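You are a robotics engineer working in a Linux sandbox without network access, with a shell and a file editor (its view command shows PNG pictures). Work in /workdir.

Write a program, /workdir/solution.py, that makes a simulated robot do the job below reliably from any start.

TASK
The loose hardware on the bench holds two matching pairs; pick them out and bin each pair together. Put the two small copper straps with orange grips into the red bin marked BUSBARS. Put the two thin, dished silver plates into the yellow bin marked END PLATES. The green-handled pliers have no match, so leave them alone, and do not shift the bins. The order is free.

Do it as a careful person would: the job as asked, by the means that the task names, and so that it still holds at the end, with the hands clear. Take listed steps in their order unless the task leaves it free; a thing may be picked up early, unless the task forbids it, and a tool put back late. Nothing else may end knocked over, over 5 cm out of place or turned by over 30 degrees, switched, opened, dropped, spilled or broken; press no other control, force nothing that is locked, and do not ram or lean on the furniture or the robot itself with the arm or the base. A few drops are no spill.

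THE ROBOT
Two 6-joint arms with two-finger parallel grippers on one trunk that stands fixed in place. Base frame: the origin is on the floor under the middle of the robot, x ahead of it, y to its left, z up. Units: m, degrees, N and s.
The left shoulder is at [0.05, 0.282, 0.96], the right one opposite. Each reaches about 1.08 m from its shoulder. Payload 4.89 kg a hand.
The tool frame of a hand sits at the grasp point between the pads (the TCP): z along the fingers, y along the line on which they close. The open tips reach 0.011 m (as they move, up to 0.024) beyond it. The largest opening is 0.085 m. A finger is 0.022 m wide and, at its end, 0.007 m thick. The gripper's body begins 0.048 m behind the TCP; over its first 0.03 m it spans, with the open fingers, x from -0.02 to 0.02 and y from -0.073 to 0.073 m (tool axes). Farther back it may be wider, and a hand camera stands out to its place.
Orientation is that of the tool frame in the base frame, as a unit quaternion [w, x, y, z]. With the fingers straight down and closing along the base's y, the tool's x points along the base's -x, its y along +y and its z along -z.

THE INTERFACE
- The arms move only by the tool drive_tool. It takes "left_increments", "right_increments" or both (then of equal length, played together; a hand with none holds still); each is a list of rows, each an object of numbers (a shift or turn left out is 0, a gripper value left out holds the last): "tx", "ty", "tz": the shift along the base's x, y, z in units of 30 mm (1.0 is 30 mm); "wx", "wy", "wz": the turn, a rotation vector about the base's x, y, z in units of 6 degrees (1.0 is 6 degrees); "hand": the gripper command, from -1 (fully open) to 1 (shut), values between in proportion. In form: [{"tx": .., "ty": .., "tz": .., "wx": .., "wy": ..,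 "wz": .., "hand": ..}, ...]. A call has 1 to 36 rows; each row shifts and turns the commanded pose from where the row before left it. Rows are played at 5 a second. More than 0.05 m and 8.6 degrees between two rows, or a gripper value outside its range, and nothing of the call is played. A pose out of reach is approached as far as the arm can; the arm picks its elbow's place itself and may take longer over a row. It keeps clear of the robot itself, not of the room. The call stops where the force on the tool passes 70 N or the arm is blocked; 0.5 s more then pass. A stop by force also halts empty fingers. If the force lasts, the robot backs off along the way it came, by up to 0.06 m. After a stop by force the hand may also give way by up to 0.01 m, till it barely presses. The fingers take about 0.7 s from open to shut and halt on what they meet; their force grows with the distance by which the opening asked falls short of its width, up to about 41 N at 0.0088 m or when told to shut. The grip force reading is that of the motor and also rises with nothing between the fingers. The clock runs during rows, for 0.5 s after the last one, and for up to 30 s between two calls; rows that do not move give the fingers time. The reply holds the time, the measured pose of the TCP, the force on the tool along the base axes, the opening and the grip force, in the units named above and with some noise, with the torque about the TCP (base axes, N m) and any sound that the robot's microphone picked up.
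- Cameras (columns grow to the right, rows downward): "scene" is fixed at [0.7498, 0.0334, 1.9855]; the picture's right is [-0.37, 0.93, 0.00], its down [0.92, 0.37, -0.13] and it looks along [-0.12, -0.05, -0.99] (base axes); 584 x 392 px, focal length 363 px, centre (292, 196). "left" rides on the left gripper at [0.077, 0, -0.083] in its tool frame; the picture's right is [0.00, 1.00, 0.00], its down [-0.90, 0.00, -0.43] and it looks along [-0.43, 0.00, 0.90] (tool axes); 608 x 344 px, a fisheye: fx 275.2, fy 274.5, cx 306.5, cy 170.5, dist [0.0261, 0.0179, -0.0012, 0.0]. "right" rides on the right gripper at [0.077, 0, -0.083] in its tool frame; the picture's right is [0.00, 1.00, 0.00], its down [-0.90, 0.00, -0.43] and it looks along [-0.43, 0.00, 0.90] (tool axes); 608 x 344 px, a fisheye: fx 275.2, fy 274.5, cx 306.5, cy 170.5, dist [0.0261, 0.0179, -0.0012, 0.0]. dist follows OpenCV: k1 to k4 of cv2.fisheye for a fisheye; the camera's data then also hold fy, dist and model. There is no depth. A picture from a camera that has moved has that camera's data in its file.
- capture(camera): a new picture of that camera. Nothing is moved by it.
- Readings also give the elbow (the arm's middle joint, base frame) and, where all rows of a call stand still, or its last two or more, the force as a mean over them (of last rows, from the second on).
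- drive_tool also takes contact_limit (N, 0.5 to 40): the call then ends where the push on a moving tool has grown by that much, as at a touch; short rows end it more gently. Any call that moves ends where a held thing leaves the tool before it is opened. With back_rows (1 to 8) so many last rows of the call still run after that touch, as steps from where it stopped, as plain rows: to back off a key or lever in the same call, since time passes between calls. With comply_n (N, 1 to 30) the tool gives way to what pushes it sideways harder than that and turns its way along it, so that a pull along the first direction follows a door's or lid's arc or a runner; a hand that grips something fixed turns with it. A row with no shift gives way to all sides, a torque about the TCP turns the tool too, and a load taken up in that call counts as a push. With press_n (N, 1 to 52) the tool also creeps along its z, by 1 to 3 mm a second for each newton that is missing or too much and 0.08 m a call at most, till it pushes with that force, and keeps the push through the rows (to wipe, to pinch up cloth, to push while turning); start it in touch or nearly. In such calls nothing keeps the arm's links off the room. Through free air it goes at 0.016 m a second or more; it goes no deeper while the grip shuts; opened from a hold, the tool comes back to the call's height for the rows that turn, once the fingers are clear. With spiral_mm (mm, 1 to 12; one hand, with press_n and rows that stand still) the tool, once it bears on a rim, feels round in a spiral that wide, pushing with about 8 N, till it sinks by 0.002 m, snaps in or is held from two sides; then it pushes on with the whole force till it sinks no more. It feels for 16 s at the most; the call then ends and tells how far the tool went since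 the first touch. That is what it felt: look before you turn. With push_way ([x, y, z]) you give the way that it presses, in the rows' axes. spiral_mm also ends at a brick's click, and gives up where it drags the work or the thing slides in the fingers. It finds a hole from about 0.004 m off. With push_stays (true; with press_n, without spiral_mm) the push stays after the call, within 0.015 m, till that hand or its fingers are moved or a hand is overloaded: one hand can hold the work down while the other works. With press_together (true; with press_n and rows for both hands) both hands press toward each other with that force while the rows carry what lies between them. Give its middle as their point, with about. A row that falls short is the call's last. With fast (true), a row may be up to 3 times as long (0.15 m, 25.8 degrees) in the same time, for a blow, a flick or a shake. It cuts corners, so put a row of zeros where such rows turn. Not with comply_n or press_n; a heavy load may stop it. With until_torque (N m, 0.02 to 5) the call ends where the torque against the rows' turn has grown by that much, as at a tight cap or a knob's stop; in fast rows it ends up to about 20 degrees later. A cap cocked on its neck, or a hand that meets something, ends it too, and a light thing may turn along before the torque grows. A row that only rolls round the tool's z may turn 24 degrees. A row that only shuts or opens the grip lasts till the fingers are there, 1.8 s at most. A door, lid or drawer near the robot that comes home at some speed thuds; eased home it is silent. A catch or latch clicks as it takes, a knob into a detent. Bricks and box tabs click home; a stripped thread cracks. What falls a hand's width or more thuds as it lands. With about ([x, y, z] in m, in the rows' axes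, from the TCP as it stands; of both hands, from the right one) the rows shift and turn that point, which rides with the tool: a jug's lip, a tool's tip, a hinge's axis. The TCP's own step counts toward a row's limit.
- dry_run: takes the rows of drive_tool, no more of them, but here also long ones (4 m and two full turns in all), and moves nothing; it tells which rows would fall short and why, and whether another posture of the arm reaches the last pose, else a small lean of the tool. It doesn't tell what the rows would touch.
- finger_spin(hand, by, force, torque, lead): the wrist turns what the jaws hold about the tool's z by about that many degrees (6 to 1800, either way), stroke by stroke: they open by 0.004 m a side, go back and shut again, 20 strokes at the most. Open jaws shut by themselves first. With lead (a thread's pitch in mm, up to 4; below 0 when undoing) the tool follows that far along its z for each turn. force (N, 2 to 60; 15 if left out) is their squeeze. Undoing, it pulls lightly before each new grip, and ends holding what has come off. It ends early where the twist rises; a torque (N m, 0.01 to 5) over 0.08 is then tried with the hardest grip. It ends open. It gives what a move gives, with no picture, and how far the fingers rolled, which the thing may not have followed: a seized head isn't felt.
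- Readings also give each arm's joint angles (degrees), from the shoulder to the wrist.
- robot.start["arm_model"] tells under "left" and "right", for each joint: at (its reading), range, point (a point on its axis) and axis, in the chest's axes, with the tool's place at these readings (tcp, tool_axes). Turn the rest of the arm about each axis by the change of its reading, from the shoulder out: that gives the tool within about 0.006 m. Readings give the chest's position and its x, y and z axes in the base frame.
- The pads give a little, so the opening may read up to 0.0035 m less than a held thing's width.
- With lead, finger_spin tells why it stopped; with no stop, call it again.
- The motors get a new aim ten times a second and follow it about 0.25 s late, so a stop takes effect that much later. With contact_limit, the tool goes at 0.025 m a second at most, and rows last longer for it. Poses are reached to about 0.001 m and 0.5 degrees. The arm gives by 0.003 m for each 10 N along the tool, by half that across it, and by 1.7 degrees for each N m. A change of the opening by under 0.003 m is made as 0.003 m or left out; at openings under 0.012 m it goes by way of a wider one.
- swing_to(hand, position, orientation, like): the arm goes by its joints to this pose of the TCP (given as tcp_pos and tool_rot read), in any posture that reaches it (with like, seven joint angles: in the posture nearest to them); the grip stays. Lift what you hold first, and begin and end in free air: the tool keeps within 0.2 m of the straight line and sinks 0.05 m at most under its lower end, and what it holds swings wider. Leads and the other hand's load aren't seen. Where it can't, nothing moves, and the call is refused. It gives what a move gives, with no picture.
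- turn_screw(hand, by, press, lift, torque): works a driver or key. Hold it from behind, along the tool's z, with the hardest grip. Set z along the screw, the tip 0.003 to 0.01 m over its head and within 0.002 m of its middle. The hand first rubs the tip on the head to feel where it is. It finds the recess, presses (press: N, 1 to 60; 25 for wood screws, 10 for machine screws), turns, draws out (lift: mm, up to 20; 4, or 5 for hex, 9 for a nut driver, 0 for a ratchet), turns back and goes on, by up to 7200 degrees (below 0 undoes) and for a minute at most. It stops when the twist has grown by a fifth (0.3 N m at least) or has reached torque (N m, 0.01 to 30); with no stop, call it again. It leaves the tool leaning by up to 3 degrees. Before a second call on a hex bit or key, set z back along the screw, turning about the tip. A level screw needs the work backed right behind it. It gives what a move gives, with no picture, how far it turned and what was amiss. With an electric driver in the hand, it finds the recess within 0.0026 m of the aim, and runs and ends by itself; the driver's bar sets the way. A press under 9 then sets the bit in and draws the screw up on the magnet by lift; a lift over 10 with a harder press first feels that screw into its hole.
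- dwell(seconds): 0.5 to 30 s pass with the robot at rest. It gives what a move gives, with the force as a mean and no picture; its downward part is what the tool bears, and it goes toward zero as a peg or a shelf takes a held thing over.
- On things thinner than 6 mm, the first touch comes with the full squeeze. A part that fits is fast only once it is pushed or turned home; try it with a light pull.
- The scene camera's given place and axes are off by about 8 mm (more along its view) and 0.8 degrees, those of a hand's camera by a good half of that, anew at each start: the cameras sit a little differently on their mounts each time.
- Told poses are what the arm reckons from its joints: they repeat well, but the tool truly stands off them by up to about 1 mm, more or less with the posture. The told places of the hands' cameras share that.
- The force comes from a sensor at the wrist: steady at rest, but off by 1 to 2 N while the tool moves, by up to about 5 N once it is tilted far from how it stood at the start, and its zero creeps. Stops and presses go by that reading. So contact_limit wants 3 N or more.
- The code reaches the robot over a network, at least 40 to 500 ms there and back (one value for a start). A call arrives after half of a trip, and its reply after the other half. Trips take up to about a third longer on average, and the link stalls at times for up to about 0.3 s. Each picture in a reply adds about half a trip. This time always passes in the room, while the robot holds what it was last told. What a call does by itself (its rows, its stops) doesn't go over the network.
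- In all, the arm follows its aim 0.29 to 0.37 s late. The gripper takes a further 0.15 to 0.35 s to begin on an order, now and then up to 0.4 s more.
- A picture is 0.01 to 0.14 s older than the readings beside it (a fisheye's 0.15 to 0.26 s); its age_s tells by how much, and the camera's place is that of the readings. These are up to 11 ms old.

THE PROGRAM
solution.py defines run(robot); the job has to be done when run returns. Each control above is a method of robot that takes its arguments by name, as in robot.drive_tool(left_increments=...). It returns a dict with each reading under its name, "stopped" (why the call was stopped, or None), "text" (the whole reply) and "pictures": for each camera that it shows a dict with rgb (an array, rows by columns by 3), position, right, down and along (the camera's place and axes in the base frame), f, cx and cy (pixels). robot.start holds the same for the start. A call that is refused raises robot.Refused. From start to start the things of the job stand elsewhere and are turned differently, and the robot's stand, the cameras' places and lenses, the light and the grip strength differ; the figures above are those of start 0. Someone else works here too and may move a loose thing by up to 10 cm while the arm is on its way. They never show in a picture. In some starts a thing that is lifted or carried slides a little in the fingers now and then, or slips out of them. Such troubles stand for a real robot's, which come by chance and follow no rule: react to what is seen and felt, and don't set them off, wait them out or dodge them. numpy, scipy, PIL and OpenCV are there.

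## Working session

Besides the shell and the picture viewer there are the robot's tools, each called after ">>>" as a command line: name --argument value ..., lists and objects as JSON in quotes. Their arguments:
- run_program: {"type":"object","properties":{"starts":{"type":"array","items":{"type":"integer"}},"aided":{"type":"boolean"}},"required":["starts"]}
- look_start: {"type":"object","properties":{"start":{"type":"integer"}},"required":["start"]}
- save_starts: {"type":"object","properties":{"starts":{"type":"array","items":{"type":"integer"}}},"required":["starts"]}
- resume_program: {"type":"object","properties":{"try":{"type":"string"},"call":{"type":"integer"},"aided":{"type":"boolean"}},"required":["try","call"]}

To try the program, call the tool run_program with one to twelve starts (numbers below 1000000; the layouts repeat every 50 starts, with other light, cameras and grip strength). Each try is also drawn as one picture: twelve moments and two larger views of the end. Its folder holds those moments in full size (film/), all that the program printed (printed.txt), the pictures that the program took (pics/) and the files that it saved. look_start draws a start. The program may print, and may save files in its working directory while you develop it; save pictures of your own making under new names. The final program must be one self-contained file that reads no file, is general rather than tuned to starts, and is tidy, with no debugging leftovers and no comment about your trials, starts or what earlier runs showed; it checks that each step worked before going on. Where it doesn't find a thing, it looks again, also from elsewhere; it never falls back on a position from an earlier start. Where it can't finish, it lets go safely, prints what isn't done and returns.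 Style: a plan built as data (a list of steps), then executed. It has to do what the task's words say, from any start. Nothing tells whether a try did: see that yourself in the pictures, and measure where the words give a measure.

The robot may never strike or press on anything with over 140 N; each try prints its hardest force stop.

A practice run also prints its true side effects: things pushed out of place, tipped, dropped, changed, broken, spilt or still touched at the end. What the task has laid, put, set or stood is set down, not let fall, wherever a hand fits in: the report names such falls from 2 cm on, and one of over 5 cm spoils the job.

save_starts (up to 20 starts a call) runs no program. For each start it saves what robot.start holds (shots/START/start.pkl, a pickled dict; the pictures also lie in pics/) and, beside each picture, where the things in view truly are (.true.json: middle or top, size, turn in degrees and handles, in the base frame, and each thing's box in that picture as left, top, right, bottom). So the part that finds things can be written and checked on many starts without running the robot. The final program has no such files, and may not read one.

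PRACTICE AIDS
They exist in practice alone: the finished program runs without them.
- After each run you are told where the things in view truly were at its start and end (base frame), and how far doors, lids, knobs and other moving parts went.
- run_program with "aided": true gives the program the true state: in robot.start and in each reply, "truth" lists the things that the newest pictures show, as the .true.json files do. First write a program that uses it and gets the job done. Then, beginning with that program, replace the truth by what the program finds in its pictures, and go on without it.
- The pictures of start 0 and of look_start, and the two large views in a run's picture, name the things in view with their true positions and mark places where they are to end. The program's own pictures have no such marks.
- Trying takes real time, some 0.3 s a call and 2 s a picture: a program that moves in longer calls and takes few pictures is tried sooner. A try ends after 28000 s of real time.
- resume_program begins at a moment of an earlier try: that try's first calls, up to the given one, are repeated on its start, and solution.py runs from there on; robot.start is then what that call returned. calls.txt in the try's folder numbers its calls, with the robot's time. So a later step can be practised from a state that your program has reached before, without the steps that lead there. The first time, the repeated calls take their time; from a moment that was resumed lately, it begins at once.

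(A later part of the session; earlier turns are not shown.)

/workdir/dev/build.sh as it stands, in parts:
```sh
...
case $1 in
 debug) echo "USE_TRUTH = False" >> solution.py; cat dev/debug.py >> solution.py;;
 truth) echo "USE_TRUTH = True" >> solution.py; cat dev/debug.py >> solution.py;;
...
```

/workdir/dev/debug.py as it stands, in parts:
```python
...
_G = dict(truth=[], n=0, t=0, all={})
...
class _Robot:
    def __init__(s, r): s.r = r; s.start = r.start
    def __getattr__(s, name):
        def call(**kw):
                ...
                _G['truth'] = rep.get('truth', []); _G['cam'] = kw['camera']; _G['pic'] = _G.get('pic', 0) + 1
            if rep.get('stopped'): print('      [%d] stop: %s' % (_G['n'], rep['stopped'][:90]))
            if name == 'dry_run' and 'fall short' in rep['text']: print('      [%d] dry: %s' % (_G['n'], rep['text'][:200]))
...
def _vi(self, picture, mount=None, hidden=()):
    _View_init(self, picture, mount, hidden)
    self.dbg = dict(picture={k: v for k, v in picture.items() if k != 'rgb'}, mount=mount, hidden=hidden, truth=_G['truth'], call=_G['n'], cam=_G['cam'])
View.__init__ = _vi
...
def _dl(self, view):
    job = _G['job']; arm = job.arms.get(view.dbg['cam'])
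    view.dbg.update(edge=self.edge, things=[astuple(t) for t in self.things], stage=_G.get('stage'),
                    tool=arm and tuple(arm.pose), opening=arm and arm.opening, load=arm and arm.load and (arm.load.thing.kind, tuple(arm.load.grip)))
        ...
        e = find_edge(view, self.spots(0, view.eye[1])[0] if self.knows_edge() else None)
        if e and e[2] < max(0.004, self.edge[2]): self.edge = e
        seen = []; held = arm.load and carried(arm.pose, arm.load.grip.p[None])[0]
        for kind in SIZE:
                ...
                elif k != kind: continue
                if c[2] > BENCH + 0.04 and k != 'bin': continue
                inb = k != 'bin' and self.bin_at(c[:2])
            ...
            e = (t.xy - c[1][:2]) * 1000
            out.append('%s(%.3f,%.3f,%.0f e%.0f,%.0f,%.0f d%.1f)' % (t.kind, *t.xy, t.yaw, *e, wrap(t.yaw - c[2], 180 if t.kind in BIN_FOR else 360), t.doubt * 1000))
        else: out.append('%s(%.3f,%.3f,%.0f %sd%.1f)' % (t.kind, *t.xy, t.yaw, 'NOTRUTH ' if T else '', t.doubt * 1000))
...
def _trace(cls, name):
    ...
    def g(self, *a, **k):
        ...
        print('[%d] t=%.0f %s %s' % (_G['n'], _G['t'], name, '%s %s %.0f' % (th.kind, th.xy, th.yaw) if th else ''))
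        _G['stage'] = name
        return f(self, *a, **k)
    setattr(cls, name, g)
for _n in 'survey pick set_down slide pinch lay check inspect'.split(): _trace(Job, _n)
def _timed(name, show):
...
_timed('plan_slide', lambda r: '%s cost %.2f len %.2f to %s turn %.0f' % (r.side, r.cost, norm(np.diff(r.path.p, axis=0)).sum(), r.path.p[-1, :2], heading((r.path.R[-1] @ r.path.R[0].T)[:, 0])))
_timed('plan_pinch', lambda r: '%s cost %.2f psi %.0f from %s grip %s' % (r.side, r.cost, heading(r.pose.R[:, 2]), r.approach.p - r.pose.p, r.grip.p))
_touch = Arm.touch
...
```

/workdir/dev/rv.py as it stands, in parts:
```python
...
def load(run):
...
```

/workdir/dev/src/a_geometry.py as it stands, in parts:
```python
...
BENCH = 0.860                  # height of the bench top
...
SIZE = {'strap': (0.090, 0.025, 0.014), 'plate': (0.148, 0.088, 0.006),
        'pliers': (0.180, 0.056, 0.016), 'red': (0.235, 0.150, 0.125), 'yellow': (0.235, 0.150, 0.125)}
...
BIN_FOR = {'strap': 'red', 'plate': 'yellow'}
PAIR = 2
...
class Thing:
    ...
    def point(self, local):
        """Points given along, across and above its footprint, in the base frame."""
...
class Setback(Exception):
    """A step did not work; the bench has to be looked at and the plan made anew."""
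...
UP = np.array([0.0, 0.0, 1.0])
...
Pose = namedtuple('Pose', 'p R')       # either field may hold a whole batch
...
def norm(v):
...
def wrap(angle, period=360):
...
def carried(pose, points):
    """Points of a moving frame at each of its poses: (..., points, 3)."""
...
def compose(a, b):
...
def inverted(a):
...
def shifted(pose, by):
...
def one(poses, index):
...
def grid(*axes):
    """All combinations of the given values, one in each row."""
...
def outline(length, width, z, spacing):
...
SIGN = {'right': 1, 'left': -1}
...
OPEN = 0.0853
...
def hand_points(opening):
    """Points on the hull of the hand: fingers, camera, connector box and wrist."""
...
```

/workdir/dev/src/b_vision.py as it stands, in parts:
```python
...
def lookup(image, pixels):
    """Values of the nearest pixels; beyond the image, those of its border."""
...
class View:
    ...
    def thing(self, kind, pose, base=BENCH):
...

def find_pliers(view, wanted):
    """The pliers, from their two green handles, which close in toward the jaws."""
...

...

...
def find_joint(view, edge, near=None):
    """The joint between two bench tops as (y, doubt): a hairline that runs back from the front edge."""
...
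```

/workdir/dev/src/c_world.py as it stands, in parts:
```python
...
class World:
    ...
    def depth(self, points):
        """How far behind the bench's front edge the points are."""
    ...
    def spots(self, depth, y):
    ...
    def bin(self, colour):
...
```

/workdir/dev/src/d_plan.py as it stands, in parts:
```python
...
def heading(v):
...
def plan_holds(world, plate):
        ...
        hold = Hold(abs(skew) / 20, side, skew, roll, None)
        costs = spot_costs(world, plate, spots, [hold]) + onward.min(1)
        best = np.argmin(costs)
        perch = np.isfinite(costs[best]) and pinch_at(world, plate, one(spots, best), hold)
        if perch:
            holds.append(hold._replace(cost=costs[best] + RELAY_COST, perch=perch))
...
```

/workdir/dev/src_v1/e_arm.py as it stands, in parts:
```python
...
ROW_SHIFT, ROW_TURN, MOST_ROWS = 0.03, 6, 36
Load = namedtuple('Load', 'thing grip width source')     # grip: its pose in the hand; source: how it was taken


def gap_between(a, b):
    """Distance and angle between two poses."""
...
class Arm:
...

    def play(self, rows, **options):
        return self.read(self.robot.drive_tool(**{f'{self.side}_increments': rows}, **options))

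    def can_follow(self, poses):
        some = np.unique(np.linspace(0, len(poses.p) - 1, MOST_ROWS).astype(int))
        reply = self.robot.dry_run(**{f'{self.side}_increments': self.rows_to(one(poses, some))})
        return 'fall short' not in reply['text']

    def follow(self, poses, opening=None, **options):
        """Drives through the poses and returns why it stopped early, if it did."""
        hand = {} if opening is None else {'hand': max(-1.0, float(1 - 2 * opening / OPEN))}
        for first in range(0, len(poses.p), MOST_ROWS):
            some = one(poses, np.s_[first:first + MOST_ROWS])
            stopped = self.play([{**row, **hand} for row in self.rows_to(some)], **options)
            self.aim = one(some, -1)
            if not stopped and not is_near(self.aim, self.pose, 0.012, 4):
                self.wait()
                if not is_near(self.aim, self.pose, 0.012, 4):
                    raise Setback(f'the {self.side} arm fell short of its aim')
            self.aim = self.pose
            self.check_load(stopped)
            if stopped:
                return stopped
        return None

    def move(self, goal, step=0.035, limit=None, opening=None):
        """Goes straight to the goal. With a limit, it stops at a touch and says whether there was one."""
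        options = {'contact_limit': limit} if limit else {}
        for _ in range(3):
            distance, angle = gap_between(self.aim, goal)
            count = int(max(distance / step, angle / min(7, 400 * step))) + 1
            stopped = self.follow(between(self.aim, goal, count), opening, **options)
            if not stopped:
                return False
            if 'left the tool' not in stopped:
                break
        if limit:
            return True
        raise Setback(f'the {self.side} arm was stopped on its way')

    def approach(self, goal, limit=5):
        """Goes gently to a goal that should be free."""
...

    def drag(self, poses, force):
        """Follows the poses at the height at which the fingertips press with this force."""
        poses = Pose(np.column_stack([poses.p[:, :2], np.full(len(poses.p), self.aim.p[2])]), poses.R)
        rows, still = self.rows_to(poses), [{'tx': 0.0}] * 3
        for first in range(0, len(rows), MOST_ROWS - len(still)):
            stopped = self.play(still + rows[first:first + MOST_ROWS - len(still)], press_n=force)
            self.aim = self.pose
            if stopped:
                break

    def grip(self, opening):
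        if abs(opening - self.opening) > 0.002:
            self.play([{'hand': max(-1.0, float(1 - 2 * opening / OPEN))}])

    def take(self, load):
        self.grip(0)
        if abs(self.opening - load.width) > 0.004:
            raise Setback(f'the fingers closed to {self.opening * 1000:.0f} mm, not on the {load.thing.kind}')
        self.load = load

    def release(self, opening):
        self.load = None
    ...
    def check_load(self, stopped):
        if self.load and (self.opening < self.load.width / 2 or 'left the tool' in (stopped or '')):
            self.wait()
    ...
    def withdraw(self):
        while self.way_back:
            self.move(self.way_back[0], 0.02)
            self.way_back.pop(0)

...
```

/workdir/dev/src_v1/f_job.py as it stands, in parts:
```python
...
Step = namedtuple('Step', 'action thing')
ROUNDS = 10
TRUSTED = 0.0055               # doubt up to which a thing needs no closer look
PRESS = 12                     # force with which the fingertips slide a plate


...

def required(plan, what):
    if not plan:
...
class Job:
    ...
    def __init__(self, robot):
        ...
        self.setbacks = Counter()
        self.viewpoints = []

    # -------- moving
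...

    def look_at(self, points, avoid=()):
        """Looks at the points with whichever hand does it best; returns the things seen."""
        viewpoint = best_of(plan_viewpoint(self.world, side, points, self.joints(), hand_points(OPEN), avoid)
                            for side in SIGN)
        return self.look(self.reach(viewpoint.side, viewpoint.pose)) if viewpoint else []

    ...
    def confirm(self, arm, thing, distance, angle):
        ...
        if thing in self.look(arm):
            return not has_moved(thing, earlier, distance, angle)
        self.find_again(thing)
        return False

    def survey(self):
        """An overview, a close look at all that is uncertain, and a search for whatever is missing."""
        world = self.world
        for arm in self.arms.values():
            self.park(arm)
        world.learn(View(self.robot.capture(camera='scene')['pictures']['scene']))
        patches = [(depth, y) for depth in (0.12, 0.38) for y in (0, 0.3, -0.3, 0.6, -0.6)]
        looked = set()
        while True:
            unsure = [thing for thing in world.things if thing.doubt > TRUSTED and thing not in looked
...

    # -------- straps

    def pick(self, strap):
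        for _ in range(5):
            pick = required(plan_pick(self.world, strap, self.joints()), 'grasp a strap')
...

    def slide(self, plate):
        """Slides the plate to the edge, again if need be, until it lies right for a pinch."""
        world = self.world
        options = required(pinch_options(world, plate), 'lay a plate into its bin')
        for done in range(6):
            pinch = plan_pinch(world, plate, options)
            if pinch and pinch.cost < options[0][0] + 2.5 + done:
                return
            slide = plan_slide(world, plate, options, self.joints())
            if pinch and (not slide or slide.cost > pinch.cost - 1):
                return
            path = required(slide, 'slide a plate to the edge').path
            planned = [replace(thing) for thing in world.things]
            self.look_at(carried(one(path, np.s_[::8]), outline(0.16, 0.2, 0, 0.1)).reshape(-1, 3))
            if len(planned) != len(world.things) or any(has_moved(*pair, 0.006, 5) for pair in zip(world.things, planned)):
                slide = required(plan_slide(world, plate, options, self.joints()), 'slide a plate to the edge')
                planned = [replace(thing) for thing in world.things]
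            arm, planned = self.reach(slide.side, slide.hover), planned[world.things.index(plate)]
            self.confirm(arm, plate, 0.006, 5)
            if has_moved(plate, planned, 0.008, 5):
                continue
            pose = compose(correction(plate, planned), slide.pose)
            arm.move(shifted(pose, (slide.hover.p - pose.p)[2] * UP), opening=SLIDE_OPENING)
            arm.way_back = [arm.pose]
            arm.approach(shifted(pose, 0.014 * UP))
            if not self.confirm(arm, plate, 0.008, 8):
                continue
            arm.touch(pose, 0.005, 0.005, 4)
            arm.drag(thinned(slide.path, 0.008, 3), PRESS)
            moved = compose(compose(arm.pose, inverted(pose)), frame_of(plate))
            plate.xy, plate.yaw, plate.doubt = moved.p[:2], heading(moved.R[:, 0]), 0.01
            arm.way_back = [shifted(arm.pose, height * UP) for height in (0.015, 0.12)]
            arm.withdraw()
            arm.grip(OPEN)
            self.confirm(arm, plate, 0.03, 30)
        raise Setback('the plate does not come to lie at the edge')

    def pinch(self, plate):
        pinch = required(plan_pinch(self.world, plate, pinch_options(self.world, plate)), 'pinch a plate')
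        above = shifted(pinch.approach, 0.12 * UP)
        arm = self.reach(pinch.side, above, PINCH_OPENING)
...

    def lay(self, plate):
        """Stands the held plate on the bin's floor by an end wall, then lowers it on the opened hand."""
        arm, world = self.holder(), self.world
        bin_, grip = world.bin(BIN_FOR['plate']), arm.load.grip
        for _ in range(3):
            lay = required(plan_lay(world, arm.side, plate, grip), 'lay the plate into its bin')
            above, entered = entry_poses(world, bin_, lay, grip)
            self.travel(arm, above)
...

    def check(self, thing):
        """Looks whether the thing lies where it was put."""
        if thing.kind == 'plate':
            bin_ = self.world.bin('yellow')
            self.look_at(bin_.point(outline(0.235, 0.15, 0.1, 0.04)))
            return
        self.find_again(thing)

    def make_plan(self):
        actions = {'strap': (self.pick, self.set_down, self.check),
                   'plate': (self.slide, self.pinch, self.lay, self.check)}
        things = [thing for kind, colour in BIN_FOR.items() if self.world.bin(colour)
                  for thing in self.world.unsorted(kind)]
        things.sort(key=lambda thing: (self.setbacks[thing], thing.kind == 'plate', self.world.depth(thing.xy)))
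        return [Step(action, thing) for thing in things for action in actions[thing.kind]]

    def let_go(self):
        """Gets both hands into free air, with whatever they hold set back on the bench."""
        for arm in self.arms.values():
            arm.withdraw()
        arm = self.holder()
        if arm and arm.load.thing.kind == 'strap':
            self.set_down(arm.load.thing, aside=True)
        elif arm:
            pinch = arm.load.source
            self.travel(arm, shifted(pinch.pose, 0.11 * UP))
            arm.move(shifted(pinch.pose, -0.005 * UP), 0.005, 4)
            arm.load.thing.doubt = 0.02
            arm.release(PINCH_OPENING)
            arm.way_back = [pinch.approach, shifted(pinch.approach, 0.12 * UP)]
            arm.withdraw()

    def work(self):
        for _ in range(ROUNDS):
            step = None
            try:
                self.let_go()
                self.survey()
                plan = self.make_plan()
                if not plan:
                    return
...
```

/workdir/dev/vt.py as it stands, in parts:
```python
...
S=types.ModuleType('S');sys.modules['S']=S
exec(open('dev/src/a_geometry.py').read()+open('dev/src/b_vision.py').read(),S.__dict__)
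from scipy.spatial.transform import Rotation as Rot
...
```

```bash
cd /workdir && export OMP_NUM_THREADS=1 && python - <<'EOF'
p='dev/src/d_plan.py';s=open(p).read()
s=s.replace("""        costs = spot_costs(world, plate, spots, [hold]) + onward.min(1)
        best = np.argmin(costs)
""","""        costs = spot_costs(world, plate, spots, [hold]) + onward.min(1)
        costs[norm(spots.p[:, :2] - plate.xy) < 0.07] = np.inf
        best = np.argmin(costs)
""")
s=s.rstrip('\n')+'''


def plan_fetch(world, plate, now, patience=1.0):
    """The next thing to do with a plate: a Pinch, unless a Slide is better by more than `patience`."""
    holds = plan_holds(world, plate)
    pinch = plan_pinch(world, plate, holds)
    if not holds or pinch and pinch.cost < holds[0].cost + patience:
        return pinch
    slide = plan_slide(world, plate, holds, now)
    return pinch if pinch and (not slide or pinch.cost < slide.cost + patience) else slide


'''
open(p,'w').write(s)

p='dev/src/e_arm.py';s=open(p).read()
a=s.index('    def play(self');b=s.index('    def approach(self')
s=s[:a]+'''    def play(self, rows, **options):
        try:
            return self.read(self.robot.drive_tool(**{f'{self.side}_increments': rows}, **options))
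        except self.robot.Refused as refusal:
            raise Setback(f'the {self.side} arm refused a move ({refusal})')

    def can_follow(self, poses):
        some = np.unique(np.linspace(0, len(poses.p) - 1, MOST_ROWS).astype(int))
        try:
            reply = self.robot.dry_run(**{f'{self.side}_increments': self.rows_to(one(poses, some))})
        except self.robot.Refused:
            return False
        return 'fall short' not in reply['text']

    def follow(self, poses, opening=None, **options):
        """Drives through the poses and returns why it stopped early, if it did."""
        hand = {} if opening is None else {'hand': hand_command(opening)}
        for first in range(0, len(poses.p), MOST_ROWS):
            some = one(poses, np.s_[first:first + MOST_ROWS])
            stopped = self.play([{**row, **hand} for row in self.rows_to(some)], **options)
            if not stopped and not is_near(one(some, -1), self.pose, 0.012, 4):
                self.wait()
                stopped = None if is_near(one(some, -1), self.pose, 0.012, 4) else FELL_SHORT
            self.aim = self.pose
            self.check_load(stopped)
            if stopped:
                return stopped
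        return None

    def go(self, goal, step, opening=None, **options):
        """Goes straight toward the goal and returns why it stopped early, if it did."""
        for _ in range(3):
            distance, angle = gap_between(self.aim, goal)
            count = int(max(distance / step, angle / min(7, 400 * step))) + 1
            stopped = self.follow(between(self.aim, goal, count), opening, **options)
            if LOST_TOUCH not in (stopped or ''):
                break
        return stopped

    def move(self, goal, step=0.035, limit=None, opening=None):
        """Goes straight to the goal. With a limit, it stops at a touch and says whether there was one."""
        stopped = self.go(goal, step, opening, **({'contact_limit': limit} if limit else {}))
        if stopped == FELL_SHORT or stopped and not limit:
            raise Setback(f'the {self.side} arm did not get to its aim')
        return bool(stopped)

'''+s[b:]
a=s.index('    def drag(self');b=s.index('    def release(self')
s=s[:a]+'''    def drag(self, poses, force):
        """Follows a few poses at the height at which the fingertips press with this force."""
        poses = Pose(np.column_stack([poses.p[:, :2], np.full(len(poses.p), self.aim.p[2])]), poses.R)
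        self.play([{'tx': 0.0}] * 3 + self.rows_to(poses), press_n=force)
        self.aim = self.pose

    def grip(self, opening):
        if abs(opening - self.opening) > 0.002:
            self.play([{'hand': hand_command(opening)}])

    def take(self, load):
        before = self.opening
        self.grip(0)
        closed = self.opening
        if abs(closed - load.width) > 0.004:
            self.grip(before)
            raise Setback(f'the fingers closed to {closed * 1000:.0f} mm, not on the {load.thing.kind}')
        self.load = load

'''+s[b:]
s=s.replace("'left the tool' in (stopped or '')","LOST_TOUCH in (stopped or '')")
s=s.replace("            self.move(self.way_back[0], 0.02)\n","            self.go(self.way_back[0], 0.02)\n")
s=s.replace("""Load = namedtuple""","""FELL_SHORT, LOST_TOUCH = 'fell short', 'left the tool'
Load = namedtuple""")
s=s.replace('''def gap_between(a, b):''','''def hand_command(opening):
    return max(-1.0, float(1 - 2 * opening / OPEN))


def gap_between(a, b):''')
open(p,'w').write(s)

p='dev/src/f_job.py';s=open(p).read()
s=s.replace("ROUNDS = 10","ROUNDS = 14")
s=s.replace("PRESS = 12                     # force with which the fingertips slide a plate","PRESS = 12                     # force with which the fingertips slide a plate\nSTRETCH = 10                   # rows of a slide between two looks")
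s=s.replace("        self.viewpoints = []\n","        self.hard_to_see = set()\n")
s=s.replace("""            return not has_moved(thing, earlier, distance, angle)
        self.find_again(thing)
        return False
""","""            return not has_moved(thing, earlier, distance, angle)
        if (thing, distance) in self.hard_to_see:
            return True
        self.find_again(thing)
        if not has_moved(thing, earlier, distance, angle):
            self.hard_to_see.add((thing, distance))
        return False
""")
a=s.index('    def slide(self');b=s.index('    def lay(self')
s=s[:a]+'''    def slide(self, plate):
        """Slides the plate to the edge, anew if need be, until it lies right for a pinch."""
        world, surveyed = self.world, False
        for attempt in range(12):
            slide = required(plan_fetch(world, plate, self.joints(), 1 + attempt / 4), 'get a plate to the edge')
            if isinstance(slide, Pinch):
                return
            planned = {thing: replace(thing) for thing in world.things}
            if not surveyed:
                surveyed = True
                self.look_at(carried(one(slide.path, np.s_[::8]), outline(0.16, 0.2, 0, 0.1)).reshape(-1, 3))
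                if any(thing not in planned or has_moved(thing, planned[thing], 0.008, 6) for thing in world.things):
                    continue
            arm = self.reach(slide.side, slide.hover)
            if not self.confirm(arm, plate, 0.007, 5) or has_moved(plate, planned[plate], 0.008, 5):
                continue
            pose = compose(correction(plate, planned[plate]), slide.pose)
            arm.move(shifted(pose, (slide.hover.p - pose.p)[2] * UP), opening=SLIDE_OPENING)
            arm.way_back = [arm.pose]
            arm.approach(shifted(pose, 0.014 * UP))
            if self.confirm(arm, plate, 0.009, 8):
                arm.touch(pose, 0.005, 0.005, 4)
                self.drag(arm, plate, thinned(slide.path, 0.008, 3))
                arm.withdraw()
                arm.grip(OPEN)
                self.confirm(arm, plate, 0.03, 30)
        raise Setback('the plate does not come to lie at the edge')

    def drag(self, arm, plate, poses):
        """Draws the plate along under the fingertips, stretch by stretch, while it keeps up with them."""
        seat, done = compose(inverted(arm.pose), frame_of(plate)), 0
        while done < len(poses.p):
            stretch = one(poses, np.s_[done:done + STRETCH])
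            arm.drag(stretch, PRESS)
            arm.way_back = [shifted(arm.pose, height * UP) for height in (0.015, 0.12)]
            distance, angle = gap_between(stretch, arm.pose)
            done += np.argmin(distance + angle / 400) + 1
            put(plate, compose(arm.pose, seat))
            expected = replace(plate)
            if plate not in self.look(arm) or has_moved(plate, expected, 0.009, 9):
                return

    def pinch(self, plate):
        for _ in range(3):
            pinch = required(plan_pinch(self.world, plate, plan_holds(self.world, plate)), 'pinch a plate')
            arm, planned = self.reach(pinch.side, pinch.way_in[0], PINCH_OPENING), replace(plate)
            if self.confirm(arm, plate, 0.015, 10):
                break
            self.find_again(plate)
        else:
            raise Setback('the plate does not stay in one place')
        plate.xy, plate.yaw = planned.xy, planned.yaw
        arm.way_back = pinch.way_in[:1]
        arm.approach(pinch.way_in[1], 8)
        arm.way_back = pinch.way_in[::-1]
        arm.approach(pinch.pose)
        arm.take(Load(plate, pinch.grip, SIZE['plate'][2], pinch))
        arm.way_back = list(pinch.way_up)
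        arm.withdraw()

    def perch(self, plate, pinch):
        """Sets the held plate down at the edge, by the reverse of a pinch."""
        arm = self.holder()
        self.travel(arm, pinch.way_up[1])
        arm.way_back = pinch.way_up[1:]
        arm.approach(pinch.way_up[0], 4)
        arm.touch(pinch.pose, 0.012, 0.008)
        put(plate, compose(arm.pose, arm.load.grip))
        arm.release(PINCH_OPENING)
        arm.way_back = pinch.way_in[::-1]
        arm.withdraw()

'''+s[b:]
s=s.replace("""        bin_, grip = world.bin(BIN_FOR['plate']), arm.load.grip
""","""        bin_, grip = world.bin(BIN_FOR['plate']), arm.load.grip
        if arm.load.source.perch:
            return self.perch(plate, arm.load.source.perch)
""")
s=s.replace("""def required(plan, what):""",'''def put(thing, middle):
    """Notes that a thing should now lie at this pose."""
    thing.xy, thing.yaw, thing.doubt = middle.p[:2], heading(middle.R[:, 0]), 0.01


def required(plan, what):''')
a=s.index('    def check(self')
s=s[:a]+'''    def check(self, thing):
        """Looks whether the thing lies where it was put, and whether that is its bin."""
        if thing.kind == 'plate' and self.world.is_binned(thing):
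            tried = []
            for _ in range(3):
                viewpoint = required(self.viewpoint(thing.point(outline(0.18, 0.12, 0.05, 0.04)), tried), 'see into the bin')
                view = self.reach(viewpoint.side, viewpoint.pose).view()
                self.world.learn(view)
                if shows_metal(view, thing):
                    return
                tried.append(view.eye)
            self.world.refute(thing)
            raise Setback('the plate is not to be seen in its bin')
        self.find_again(thing)

    def make_plan(self):
        """The steps for all that is left: straps first, as they clear the bench for sliding the plates."""
        world = self.world
        actions = {'strap': (self.pick, self.set_down, self.check),
                   'plate': (self.slide, self.pinch, self.lay, self.check)}
        things = [thing for kind, colour in BIN_FOR.items() if world.bin(colour) for thing in world.unsorted(kind)]

        def order(thing):
            if thing.kind == 'strap':
                return self.setbacks[thing], 0, world.depth(thing.xy)
            fetch = len(things) == PAIR and plan_fetch(world, thing, self.joints())
            return self.setbacks[thing], 1, fetch.cost if fetch else 100 - thing.xy[1]

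        return [Step(action, thing) for thing in sorted(things, key=order) for action in actions[thing.kind]]

    def let_go(self):
        """Gets both hands into free air, with whatever they hold set back on the bench."""
        for arm in self.arms.values():
            arm.withdraw()
        arm = self.holder()
        if arm and arm.load.thing.kind == 'strap':
            self.set_down(arm.load.thing, aside=True)
        elif arm:
            self.perch(arm.load.thing, arm.load.source)

    def execute(self, plan):
        """Works through the steps, until a thing has only been handed on toward its bin."""
        for step in plan:
            try:
                step.action(step.thing)
            except Setback:
                self.setbacks[step.thing] += 1
                raise
            if step.action == self.check and not self.world.is_binned(step.thing):
                return

    def work(self):
        for rounds_left in range(ROUNDS, -2, -1):
            try:
                self.let_go()
                self.survey()
                plan = self.make_plan() if rounds_left > 0 else []
                if not plan:
                    break
                self.execute(plan)
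            except Setback as setback:
                print(f'Looking again: {setback}.')
                if isinstance(setback, Slip):
                    self.world.things.remove(setback.thing)

    def report(self):
        for kind, colour in BIN_FOR.items():
            count = self.world.count_binned(kind)
            print(f'{"Done" if count >= PAIR else "NOT DONE"}: {count} of {PAIR} {kind}s are in the {colour} bin.')


def run(robot):
    job = Job(robot)
    job.work()
    job.report()
'''
s=s.replace("""    def look_at(self, points, avoid=()):
        \"\"\"Looks at the points with whichever hand does it best; returns the things seen.\"\"\"
        viewpoint = best_of(plan_viewpoint(self.world, side, points, self.joints(), hand_points(OPEN), avoid)
                            for side in SIGN)
""","""    def viewpoint(self, points, avoid):
        return best_of(plan_viewpoint(self.world, side, points, self.joints(), hand_points(OPEN), avoid)
                       for side in SIGN)

    def look_at(self, points, avoid=()):
        \"\"\"Looks at the points with whichever hand does it best; returns the things seen.\"\"\"
        viewpoint = self.viewpoint(points, avoid)
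""")
s=s.replace("""            else:
                break

    # -------- straps""","""            else:
                break
        for arm in self.arms.values():
            self.park(arm)

    # -------- straps""") if False else s
open(p,'w').write(s)

p='dev/src/b_vision.py';s=open(p).read()
s=s.replace('''def find_pliers(view''','''def shows_metal(view, plate):
    """Whether bare metal covers the coloured floor of a bin where a plate was laid."""
    pixels = view.pixels(plate.point(grid(np.linspace(-0.05, 0.05, 8), np.linspace(-0.03, 0.03, 6), [0.003])))
    return lookup(view.valid & (view.saturation < 0.35) & (view.rgb.max(2) > 0.25), pixels).mean() > 0.5


def find_pliers(view''')
open(p,'w').write(s)

p='dev/debug.py';s=open(p).read()
s=s.replace("call=_G['n'], cam","call=_G['n'], pic=_G['pic'], cam")
s=s.replace("view.dbg.update(edge=self.edge,","view.dbg.update(edge=self.edge, joint=self.joint,")
s=s.replace("if c[2] > BENCH + 0.04 and k != 'bin': continue","if abs(c[2] - BENCH) > 0.04 and k != 'bin': continue")
s=s.replace("        if e and e[2] < max(0.004, self.edge[2]): self.edge = e\n","        if e and view.upright and e[2] < max(0.004, self.edge[2]): self.edge = e\n        j = find_joint(view, self.edge[0], self.joint and self.joint[0])\n        if j and view.upright and (not self.joint or j[1] < self.joint[1]): self.joint = j\n")
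s=s.replace("'survey pick set_down slide pinch lay check inspect'","'survey pick set_down slide pinch lay check inspect perch'")
s=s.replace("r.approach.p - r.pose.p, r.grip.p))","r.way_in[1].p - r.pose.p, r.grip.p) + (' RELAY %s' % r.perch.pose.p if r.perch else ''))")
s=s.replace("s.start = r.start","s.start = r.start; s.Refused = r.Refused")
s=s.replace("""            out.append('%s(%.3f,%.3f,%.0f e%.0f,%.0f,%.0f d%.1f)' % (t.kind, *t.xy, t.yaw, *e, wrap(t.yaw - c[2], 180 if t.kind in BIN_FOR else 360), t.doubt * 1000))""",
"""            if USE_TRUTH and view.calibrated and t is not _G.get('thing'): continue
            out.append('%s(%.3f,%.3f,%.0f e%.0f,%.0f,%.0f d%.1f)' % (t.kind, *t.xy, t.yaw, *e, wrap(t.yaw - c[2], 180 if t.kind in BIN_FOR else 360), t.doubt * 1000))""")
s=s.replace("        _G['stage'] = name\n","        _G['stage'] = name; _G['thing'] = th\n")
s=s.replace("rep['stopped'][:90]","rep['stopped'].replace('the force on the tool changed by as much as was asked', 'TOUCH').split(';')[0][:110]")
open(p,'w').write(s)
EOF
dev/build.sh truth
```

```text
1880 solution.py
```

>>> run_program --starts '[0,1,3]' --aided true

```text
start 0: the program ran to its end; ended at 578 s after 287 calls; force stops 0; side effects: none; picture: runs/026_start0/film.png
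truly, at the start (base frame, m): copper busbar middle [0.795, 0.319, 0.867], turned 110.0 degrees; parts bin middle [0.929, 0.102, 0.922], turned 4.0 degrees; copper busbar middle [0.624, -0.133, 0.867], turned -110.0 degrees; end plate middle [0.695, 0.086, 0.863], turned -169.0 degrees; parts bin middle [0.92, -0.131, 0.922], turned -90.0 degrees; end plate middle [0.754, -0.321, 0.863], turned -103.0 degrees
truly, at the end (base frame, m): copper busbar middle [0.899, 0.1, 0.871], turned -88.0 degrees; parts bin middle [0.929, 0.102, 0.922], turned 4.0 degrees; copper busbar middle [0.965, 0.104, 0.871], turned -86.0 degrees; end plate middle [0.958, -0.127, 0.867], turned 180.0 degrees; parts bin middle [0.921, -0.131, 0.922], turned -90.0 degrees; end plate middle [0.958, -0.119, 0.873], turned 0.0 degrees
truly, parts that move: tester mode dial turns from 0 (shut) to 100 (open) degrees: 0 at the start, 0 to 0 on the way, 0 at the end; tester power switch turns from 0 (shut) to 90 (open) degrees: 0 at the start, 0 to 0 on the way, 0 at the end; tester start button slides from 0 (shut) to 5 (open) mm: -0 at the start, -0 to -0 on the way, -0 at the end; press screw handwheel turns from 0 (shut) to 1800 (open) degrees: 0 at the start, 0 to 0 on the way, 0 at the end; tester probe lid turns from 0 (shut) to 108 (open) degrees: 108 at the start, 108 to 108 on the way, 108 at the end; reader trigger button slides from 0 (shut) to 5 (open) mm: -0 at the start, -0 to -0 on the way, -0 at the end; press jaw slides from 0 (shut) to 20 (open) mm: 0 at the start, 0 to 0 on the way, 0 at the end; bench scale tare button slides from 0 (shut) to 2 (open) mm: -0 at the start, -0 to -0 on the way, -0 at the end
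1] t=421 slide plate [ 0.754 -0.321] -103
    plan_pinch None cpu0.1
    plan_slide right cost 3.91 len 0.47 to [ 0.621 -0.15 ] turn 88 cpu1.2
    [206] look right h0.47 edge 0.594/0.002 plate(0.754,-0.321,-103 e0,0,0 d3.0) cpu0.1
    [211] look right h0.24 edge 0.594/0.002 plate(0.754,-0.321,-103 e0,0,0 d3.0) cpu0.0
    [215] look right h0.13 edge 0.594/0.002 plate(0.754,-0.321,-103 e0,0,0 d3.0) cpu0.0
      [216] stop: stopped in row 10 (right hand): TOUCH
    [216] touch -0.1 mm
    [219] look right h0.12 edge 0.594/0.002 plate(0.716,-0.390,-89 e0,0,0 d3.0) cpu0.0
    [222] look right h0.12 edge 0.588/-0.009 plate(0.677,-0.444,-74 e0,0,0 d3.0) cpu0.0
    [225] look right h0.12 edge 0.588/-0.009 plate(0.664,-0.372,-61 e0,0,0 d3.0) cpu0.0
    [228] look right h0.12 edge 0.588/-0.009 plate(0.650,-0.301,-48 e0,0,0 d3.0) cpu0.0
    [231] look right h0.12 edge 0.588/-0.009 plate(0.637,-0.233,-34 e0,0,0 d3.0) cpu0.0
    [234] look right h0.12 edge 0.588/-0.009 plate(0.622,-0.162,-21 e0,0,0 d3.0) cpu0.0
    [237] look right h0.12 edge 0.588/-0.009 plate(0.619,-0.149,-19 e0,0,0 d3.0) cpu0.0
    [240] look right h0.12 edge 0.588/-0.009 plate(0.619,-0.149,-19 e0,0,0 d3.0) cpu0.0
    [245] look right h0.24 edge 0.591/0.000 plate(0.619,-0.149,-19 e0,0,0 d3.0) cpu0.0
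    plan_pinch right cost 2.23 psi -9 from [0.   0.09 0.  ] grip [-0.013 -0.     0.066] cpu0.2
    plan_slide right cost 2.32 len 0.05 to [ 0.621 -0.15 ] turn 4 cpu1.2
[245] t=492 pinch plate [ 0.619 -0.149] -19
    plan_pinch right cost 2.23 psi -9 from [0.   0.09 0.  ] grip [-0.013 -0.     0.066] cpu0.2
    [251] look right h0.12 edge 0.591/0.000 plate(0.619,-0.149,-19 e0,0,0 d3.0) cpu0.0
    [254] take opening 0.0060
[256] t=527 lay plate [ 0.619 -0.149] -19
    [261] look right h0.39 edge 0.591/0.000  cpu0.1
        in hand: off (tool axes, mm) [ 5.  -0.4  8.4] yaw 10.0 want 0 tilt 60 want 60
      [264] stop: stopped in row 10 (right hand): TOUCH
    [264] touch 9.2 mm
      [267] stop: stopped in row 4 (right hand): TOUCH
    [267] touch 5.5 mm
[277] t=565 check plate [ 0.953 -0.131] -180
    [283] look right h0.32 edge 0.591/0.000  cpu0.1
[283] t=570 survey 
    [287] look scene h1.13 edge 0.591/0.000 red(0.929,0.102,-86 e0,0,0 d3.0) yellow(0.921,-0.131,-180 e0,0,0 d3.0) strap(0.965,0.104,-86 e0,0,0 d3.0) strap(0.899,0.100,-88 e0,0,0 d3.0) pliers(0.721,0.431,0 NOTRUTH d3.0) cpu1.6
Done: 2 of 2 straps are in the red bin.
Done: 2 of 2 plates are in the yellow bin.
end t=578 calls 287 pics 45 cpu 76

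start 1: the program ran to its end; ended at 832 s after 478 calls; force stops 0; side effects: endplate on the floor; picture: runs/026_start1/film.png
truly, at the start (base frame, m): copper busbar middle [0.624, 0.115, 0.867], turned -167.0 degrees; parts bin middle [0.839, 0.044, 0.922], turned 10.0 degrees; copper busbar middle [0.623, -0.093, 0.867], turned 102.0 degrees; end plate middle [0.64, 0.026, 0.863], turned 0.0 degrees; parts bin middle [0.87, -0.224, 0.922], turned -90.0 degrees; end plate middle [0.751, -0.493, 0.863], turned -115.0 degrees
truly, at the end (base frame, m): copper busbar middle [0.805, 0.039, 0.871], turned -81.0 degrees; parts bin middle [0.839, 0.044, 0.922], turned 10.0 degrees; copper busbar middle [0.875, 0.051, 0.871], turned 100.0 degrees; end plate middle [0.303, 0.071, 0.003], turned 140.0 degrees; parts bin middle [0.87, -0.224, 0.922], turned -90.0 degrees; end plate middle [0.907, -0.225, 0.867], turned 180.0 degrees; press screw handwheel middle [0.89, -0.51, 0.946], turned to 0.0 degrees (shut 0.0, open 1800.0); press jaw middle [1.03, -0.51, 0.926], slid to 0.0 (shut 0.0, open 0.02); bench scale middle [0.915, -0.75, 0.869], turned -90.0 degrees; bench scale tare button middle [0.829, -0.805, 0.879], slid to -0.0 (shut 0.0, open 0.002); conveyor mains switch middle [1.12, -0.699, 0.933], turned to 90.0 degrees (shut 0.0, open 90.0); conveyor direction dial middle [1.12, -0.761, 0.933], turned to 0.0 degrees (shut 0.0, open 90.0)
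truly, parts that move: tester mode dial turns from 0 (shut) to 100 (open) degrees: 0 at the start, 0 to 0 on the way, 0 at the end; tester start button slides from 0 (shut) to 5 (open) mm: -0 at the start, -0 to -0 on the way, -0 at the end; tester power switch turns from 0 (shut) to 90 (open) degrees: 0 at the start, 0 to 0 on the way, 0 at the end; tester probe lid turns from 0 (shut) to 108 (open) degrees: 108 at the start, 108 to 108 on the way, 108 at the end; reader trigger button slides from 0 (shut) to 5 (open) mm: -0 at the start, -0 to -0 on the way, -0 at the end; press screw handwheel turns from 0 (shut) to 1800 (open) degrees: 0 at the start, 0 to 0 on the way, 0 at the end; bench scale tare button slides from 0 (shut) to 2 (open) mm: -0 at the start, -0 to -0 on the way, -0 at the end; press jaw slides from 0 (shut) to 20 (open) mm: 0 at the start, 0 to 0 on the way, 0 at the end
ey 
    [291] look scene h1.11 edge 0.541/0.000 red(0.839,0.044,-80 e0,0,0 d3.0) yellow(0.870,-0.224,-180 e0,0,0 d3.0) strap(0.875,0.051,100 e0,0,0 d3.0) strap(0.805,0.039,-81 e0,0,0 d3.0) plate(0.572,-0.001,-180 e0,0,0 d3.0) pliers(0.671,0.338,0 NOTRUTH d3.0) cpu1.4
    [296] look left h0.39 edge 0.537/0.003  cpu0.1
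    [301] look left h0.39 edge 0.536/0.003  cpu0.1
    [309] look right h0.39 edge 0.541/0.003  cpu0.1
    [317] look left h0.39 edge 0.535/0.005  cpu0.1
    [325] look right h0.39 edge 0.539/0.000  cpu0.1
    [333] look left h0.47 edge 0.539/0.000  cpu0.1
    [338] look left h0.36 edge 0.539/0.000  cpu0.1
    [346] look right h0.36 edge 0.539/0.000  cpu0.1
    [354] look left h0.37 edge 0.539/0.000  cpu0.1
    [362] look right h0.36 edge 0.539/0.000  cpu0.1
[362] t=621 slide plate [ 0.572 -0.001] -180
    plan_pinch right cost 1.16 psi 0 from [0.   0.09 0.  ] grip [ 0.    -0.     0.071] cpu0.2
[362] t=621 pinch plate [ 0.572 -0.001] -180
    plan_pinch right cost 1.16 psi 0 from [0.   0.09 0.  ] grip [ 0.    -0.     0.071] cpu0.2
    [368] look right h0.12 edge 0.539/0.000 plate(0.572,-0.001,-180 e0,0,0 d3.0) cpu0.0
    [371] take opening 0.0059
[373] t=659 lay plate [ 0.572 -0.001] -180
    [378] look right h0.38 edge 0.539/0.000  cpu0.1
        in hand: off (tool axes, mm) [-1.1 -0.6  1.1] yaw -180.0 want 0 tilt 60 want 60
      [381] stop: stopped in row 15 (right hand): TOUCH
    [381] touch 1.0 mm
      [384] stop: stopped in row 7 (right hand): TOUCH
    [384] touch -0.3 mm
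[394] t=698 check plate [ 0.902 -0.224] -180
    [400] look right h0.33 edge 0.539/0.000  cpu0.1
[400] t=703 survey 
    [404] look scene h1.11 edge 0.539/0.000 red(0.839,0.044,-80 e0,0,0 d3.0) yellow(0.870,-0.224,-180 e0,0,0 d3.0) strap(0.875,0.051,100 e0,0,0 d3.0) strap(0.805,0.039,-81 e0,0,0 d3.0) pliers(0.671,0.338,0 NOTRUTH d3.0) cpu0.8
    [409] look right h0.39 edge 0.540/0.002  cpu0.1
    [417] look left h0.39 edge 0.537/0.003  cpu0.1
    [425] look right h0.39 edge 0.540/0.000  cpu0.1
    [433] look left h0.39 edge 0.535/0.004  cpu0.1
    [441] look right h0.39 edge 0.539/0.000  cpu0.1
    [449] look left h0.47 edge 0.539/0.000  cpu0.1
    [454] look left h0.37 edge 0.539/0.000  cpu0.1
    [462] look right h0.36 edge 0.539/0.000  cpu0.1
    [470] look left h0.36 edge 0.539/0.000  cpu0.1
    [478] look right h0.36 edge 0.539/0.000  cpu0.1
Done: 2 of 2 straps are in the red bin.
NOT DONE: 1 of 2 plates are in the yellow bin.
end t=831 calls 478 pics 74 cpu 83

start 3: the program ran to its end; ended at 1720 s after 960 calls; force stops 0; side effects: none; picture: runs/026_start3/film.png
truly, at the start (base frame, m): copper busbar middle [0.569, 0.14, 0.867], turned 122.0 degrees; parts bin middle [0.816, -0.072, 0.922], turned -11.0 degrees; copper busbar middle [0.52, -0.443, 0.867], turned 63.0 degrees; end plate middle [0.577, -0.097, 0.863], turned 36.0 degrees; parts bin middle [0.82, -0.305, 0.922], turned -90.0 degrees; end plate middle [0.638, -0.532, 0.863], turned 110.0 degrees
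truly, at the end (base frame, m): 
truly, parts that move: tester start button slides from 0 (shut) to 5 (open) mm: -0 at the start, -0 to -0 on the way, -0 at the end; tester mode dial turns from 0 (shut) to 100 (open) degrees: 0 at the start, 0 to 0 on the way, 0 at the end; tester power switch turns from 0 (shut) to 90 (open) degrees: 0 at the start, 0 to 0 on the way, 0 at the end; press screw handwheel turns from 0 (shut) to 1800 (open) degrees: 0 at the start, 0 to 0 on the way, 0 at the end; press jaw slides from 0 (shut) to 20 (open) mm: 0 at the start, 0 to 0 on the way, 0 at the end; tester probe lid turns from 0 (shut) to 108 (open) degrees: 108 at the start, 108 to 108 on the way, 108 at the end; reader trigger button slides from 0 (shut) to 5 (open) mm: -0 at the start, -0 to -0 on the way, -0 at the end; bench scale tare button slides from 0 (shut) to 2 (open) mm: -0 at the start, -0 to -0 on the way, -0 at the end
ose from here; it does with the tool turned by [-8.0,
      [878] dry: left hand would fall short: row 36 (row 36: the arm would meet the other arm; short by 0.048 m and 3.0 degrees; no clear posture reaches the last pose from here; it does with the tool turned by [-8.0,
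      [879] dry: left hand would fall short: row 36 (row 36: the arm would meet the other arm; short by 0.047 m and 3.0 degrees; no clear posture reaches the last pose from here; it does with the tool turned by [-8.0,
      [880] dry: left hand would fall short: row 36 (row 36: the arm would meet the other arm; short by 0.048 m and 3.0 degrees; no clear posture reaches the last pose from here; it does with the tool turned by [-8.0,
      [881] dry: left hand would fall short: row 36 (row 36: the arm would meet the other arm; short by 0.045 m and 8.0 degrees; no clear posture reaches the last pose from here; it does with the tool turned by [-8.0,
      [882] dry: left hand would fall short: row 36 (row 36: the arm would meet the other arm; short by 0.045 m and 8.0 degrees; no clear posture reaches the last pose from here; it does with the tool turned by [-8.0,
      [883] dry: left hand would fall short: row 36 (row 36: the arm would meet the other arm; short by 0.045 m and 8.0 degrees; no clear posture reaches the last pose from here; it does with the tool turned by [-8.0,
      [884] dry: left hand would fall short: row 36 (row 36: the arm would meet the other arm; short by 0.046 m and 8.0 degrees; no clear posture reaches the last pose from here; it does with the tool turned by [-8.0,
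Looking again: found no free way for the left arm.
[884] t=1585 survey 
    [886] look scene h1.14 edge 0.489/-0.002 red(0.816,-0.072,-101 d3.0) yellow(0.821,-0.305,-180 d3.0) strap(0.775,-0.089,79 d3.0) plate(0.523,-0.542,149 d3.0) pliers(0.621,0.257,0 d3.0) cpu0.7
    [891] look right h0.39 edge 0.490/-0.003  cpu0.1
    [899] look left h0.38 edge 0.489/0.000  cpu0.1
    [907] look right h0.39 edge 0.490/-0.002  cpu0.1
    [915] look left h0.38 edge 0.490/0.000  cpu0.1
    [923] look right h0.39 edge 0.489/-0.002  cpu0.1
    [928] look right h0.37 edge 0.489/-0.002  cpu0.1
    [936] look left h0.36 edge 0.489/-0.002  cpu0.1
    [944] look right h0.37 edge 0.489/-0.002  cpu0.1
    [952] look left h0.36 edge 0.489/-0.002  cpu0.1
    [960] look right h0.37 edge 0.489/-0.002  cpu0.1
NOT DONE: 1 of 2 straps are in the red bin.
NOT DONE: 1 of 2 plates are in the yellow bin.
end t=1720 calls 960 pics 131 cpu 223
```

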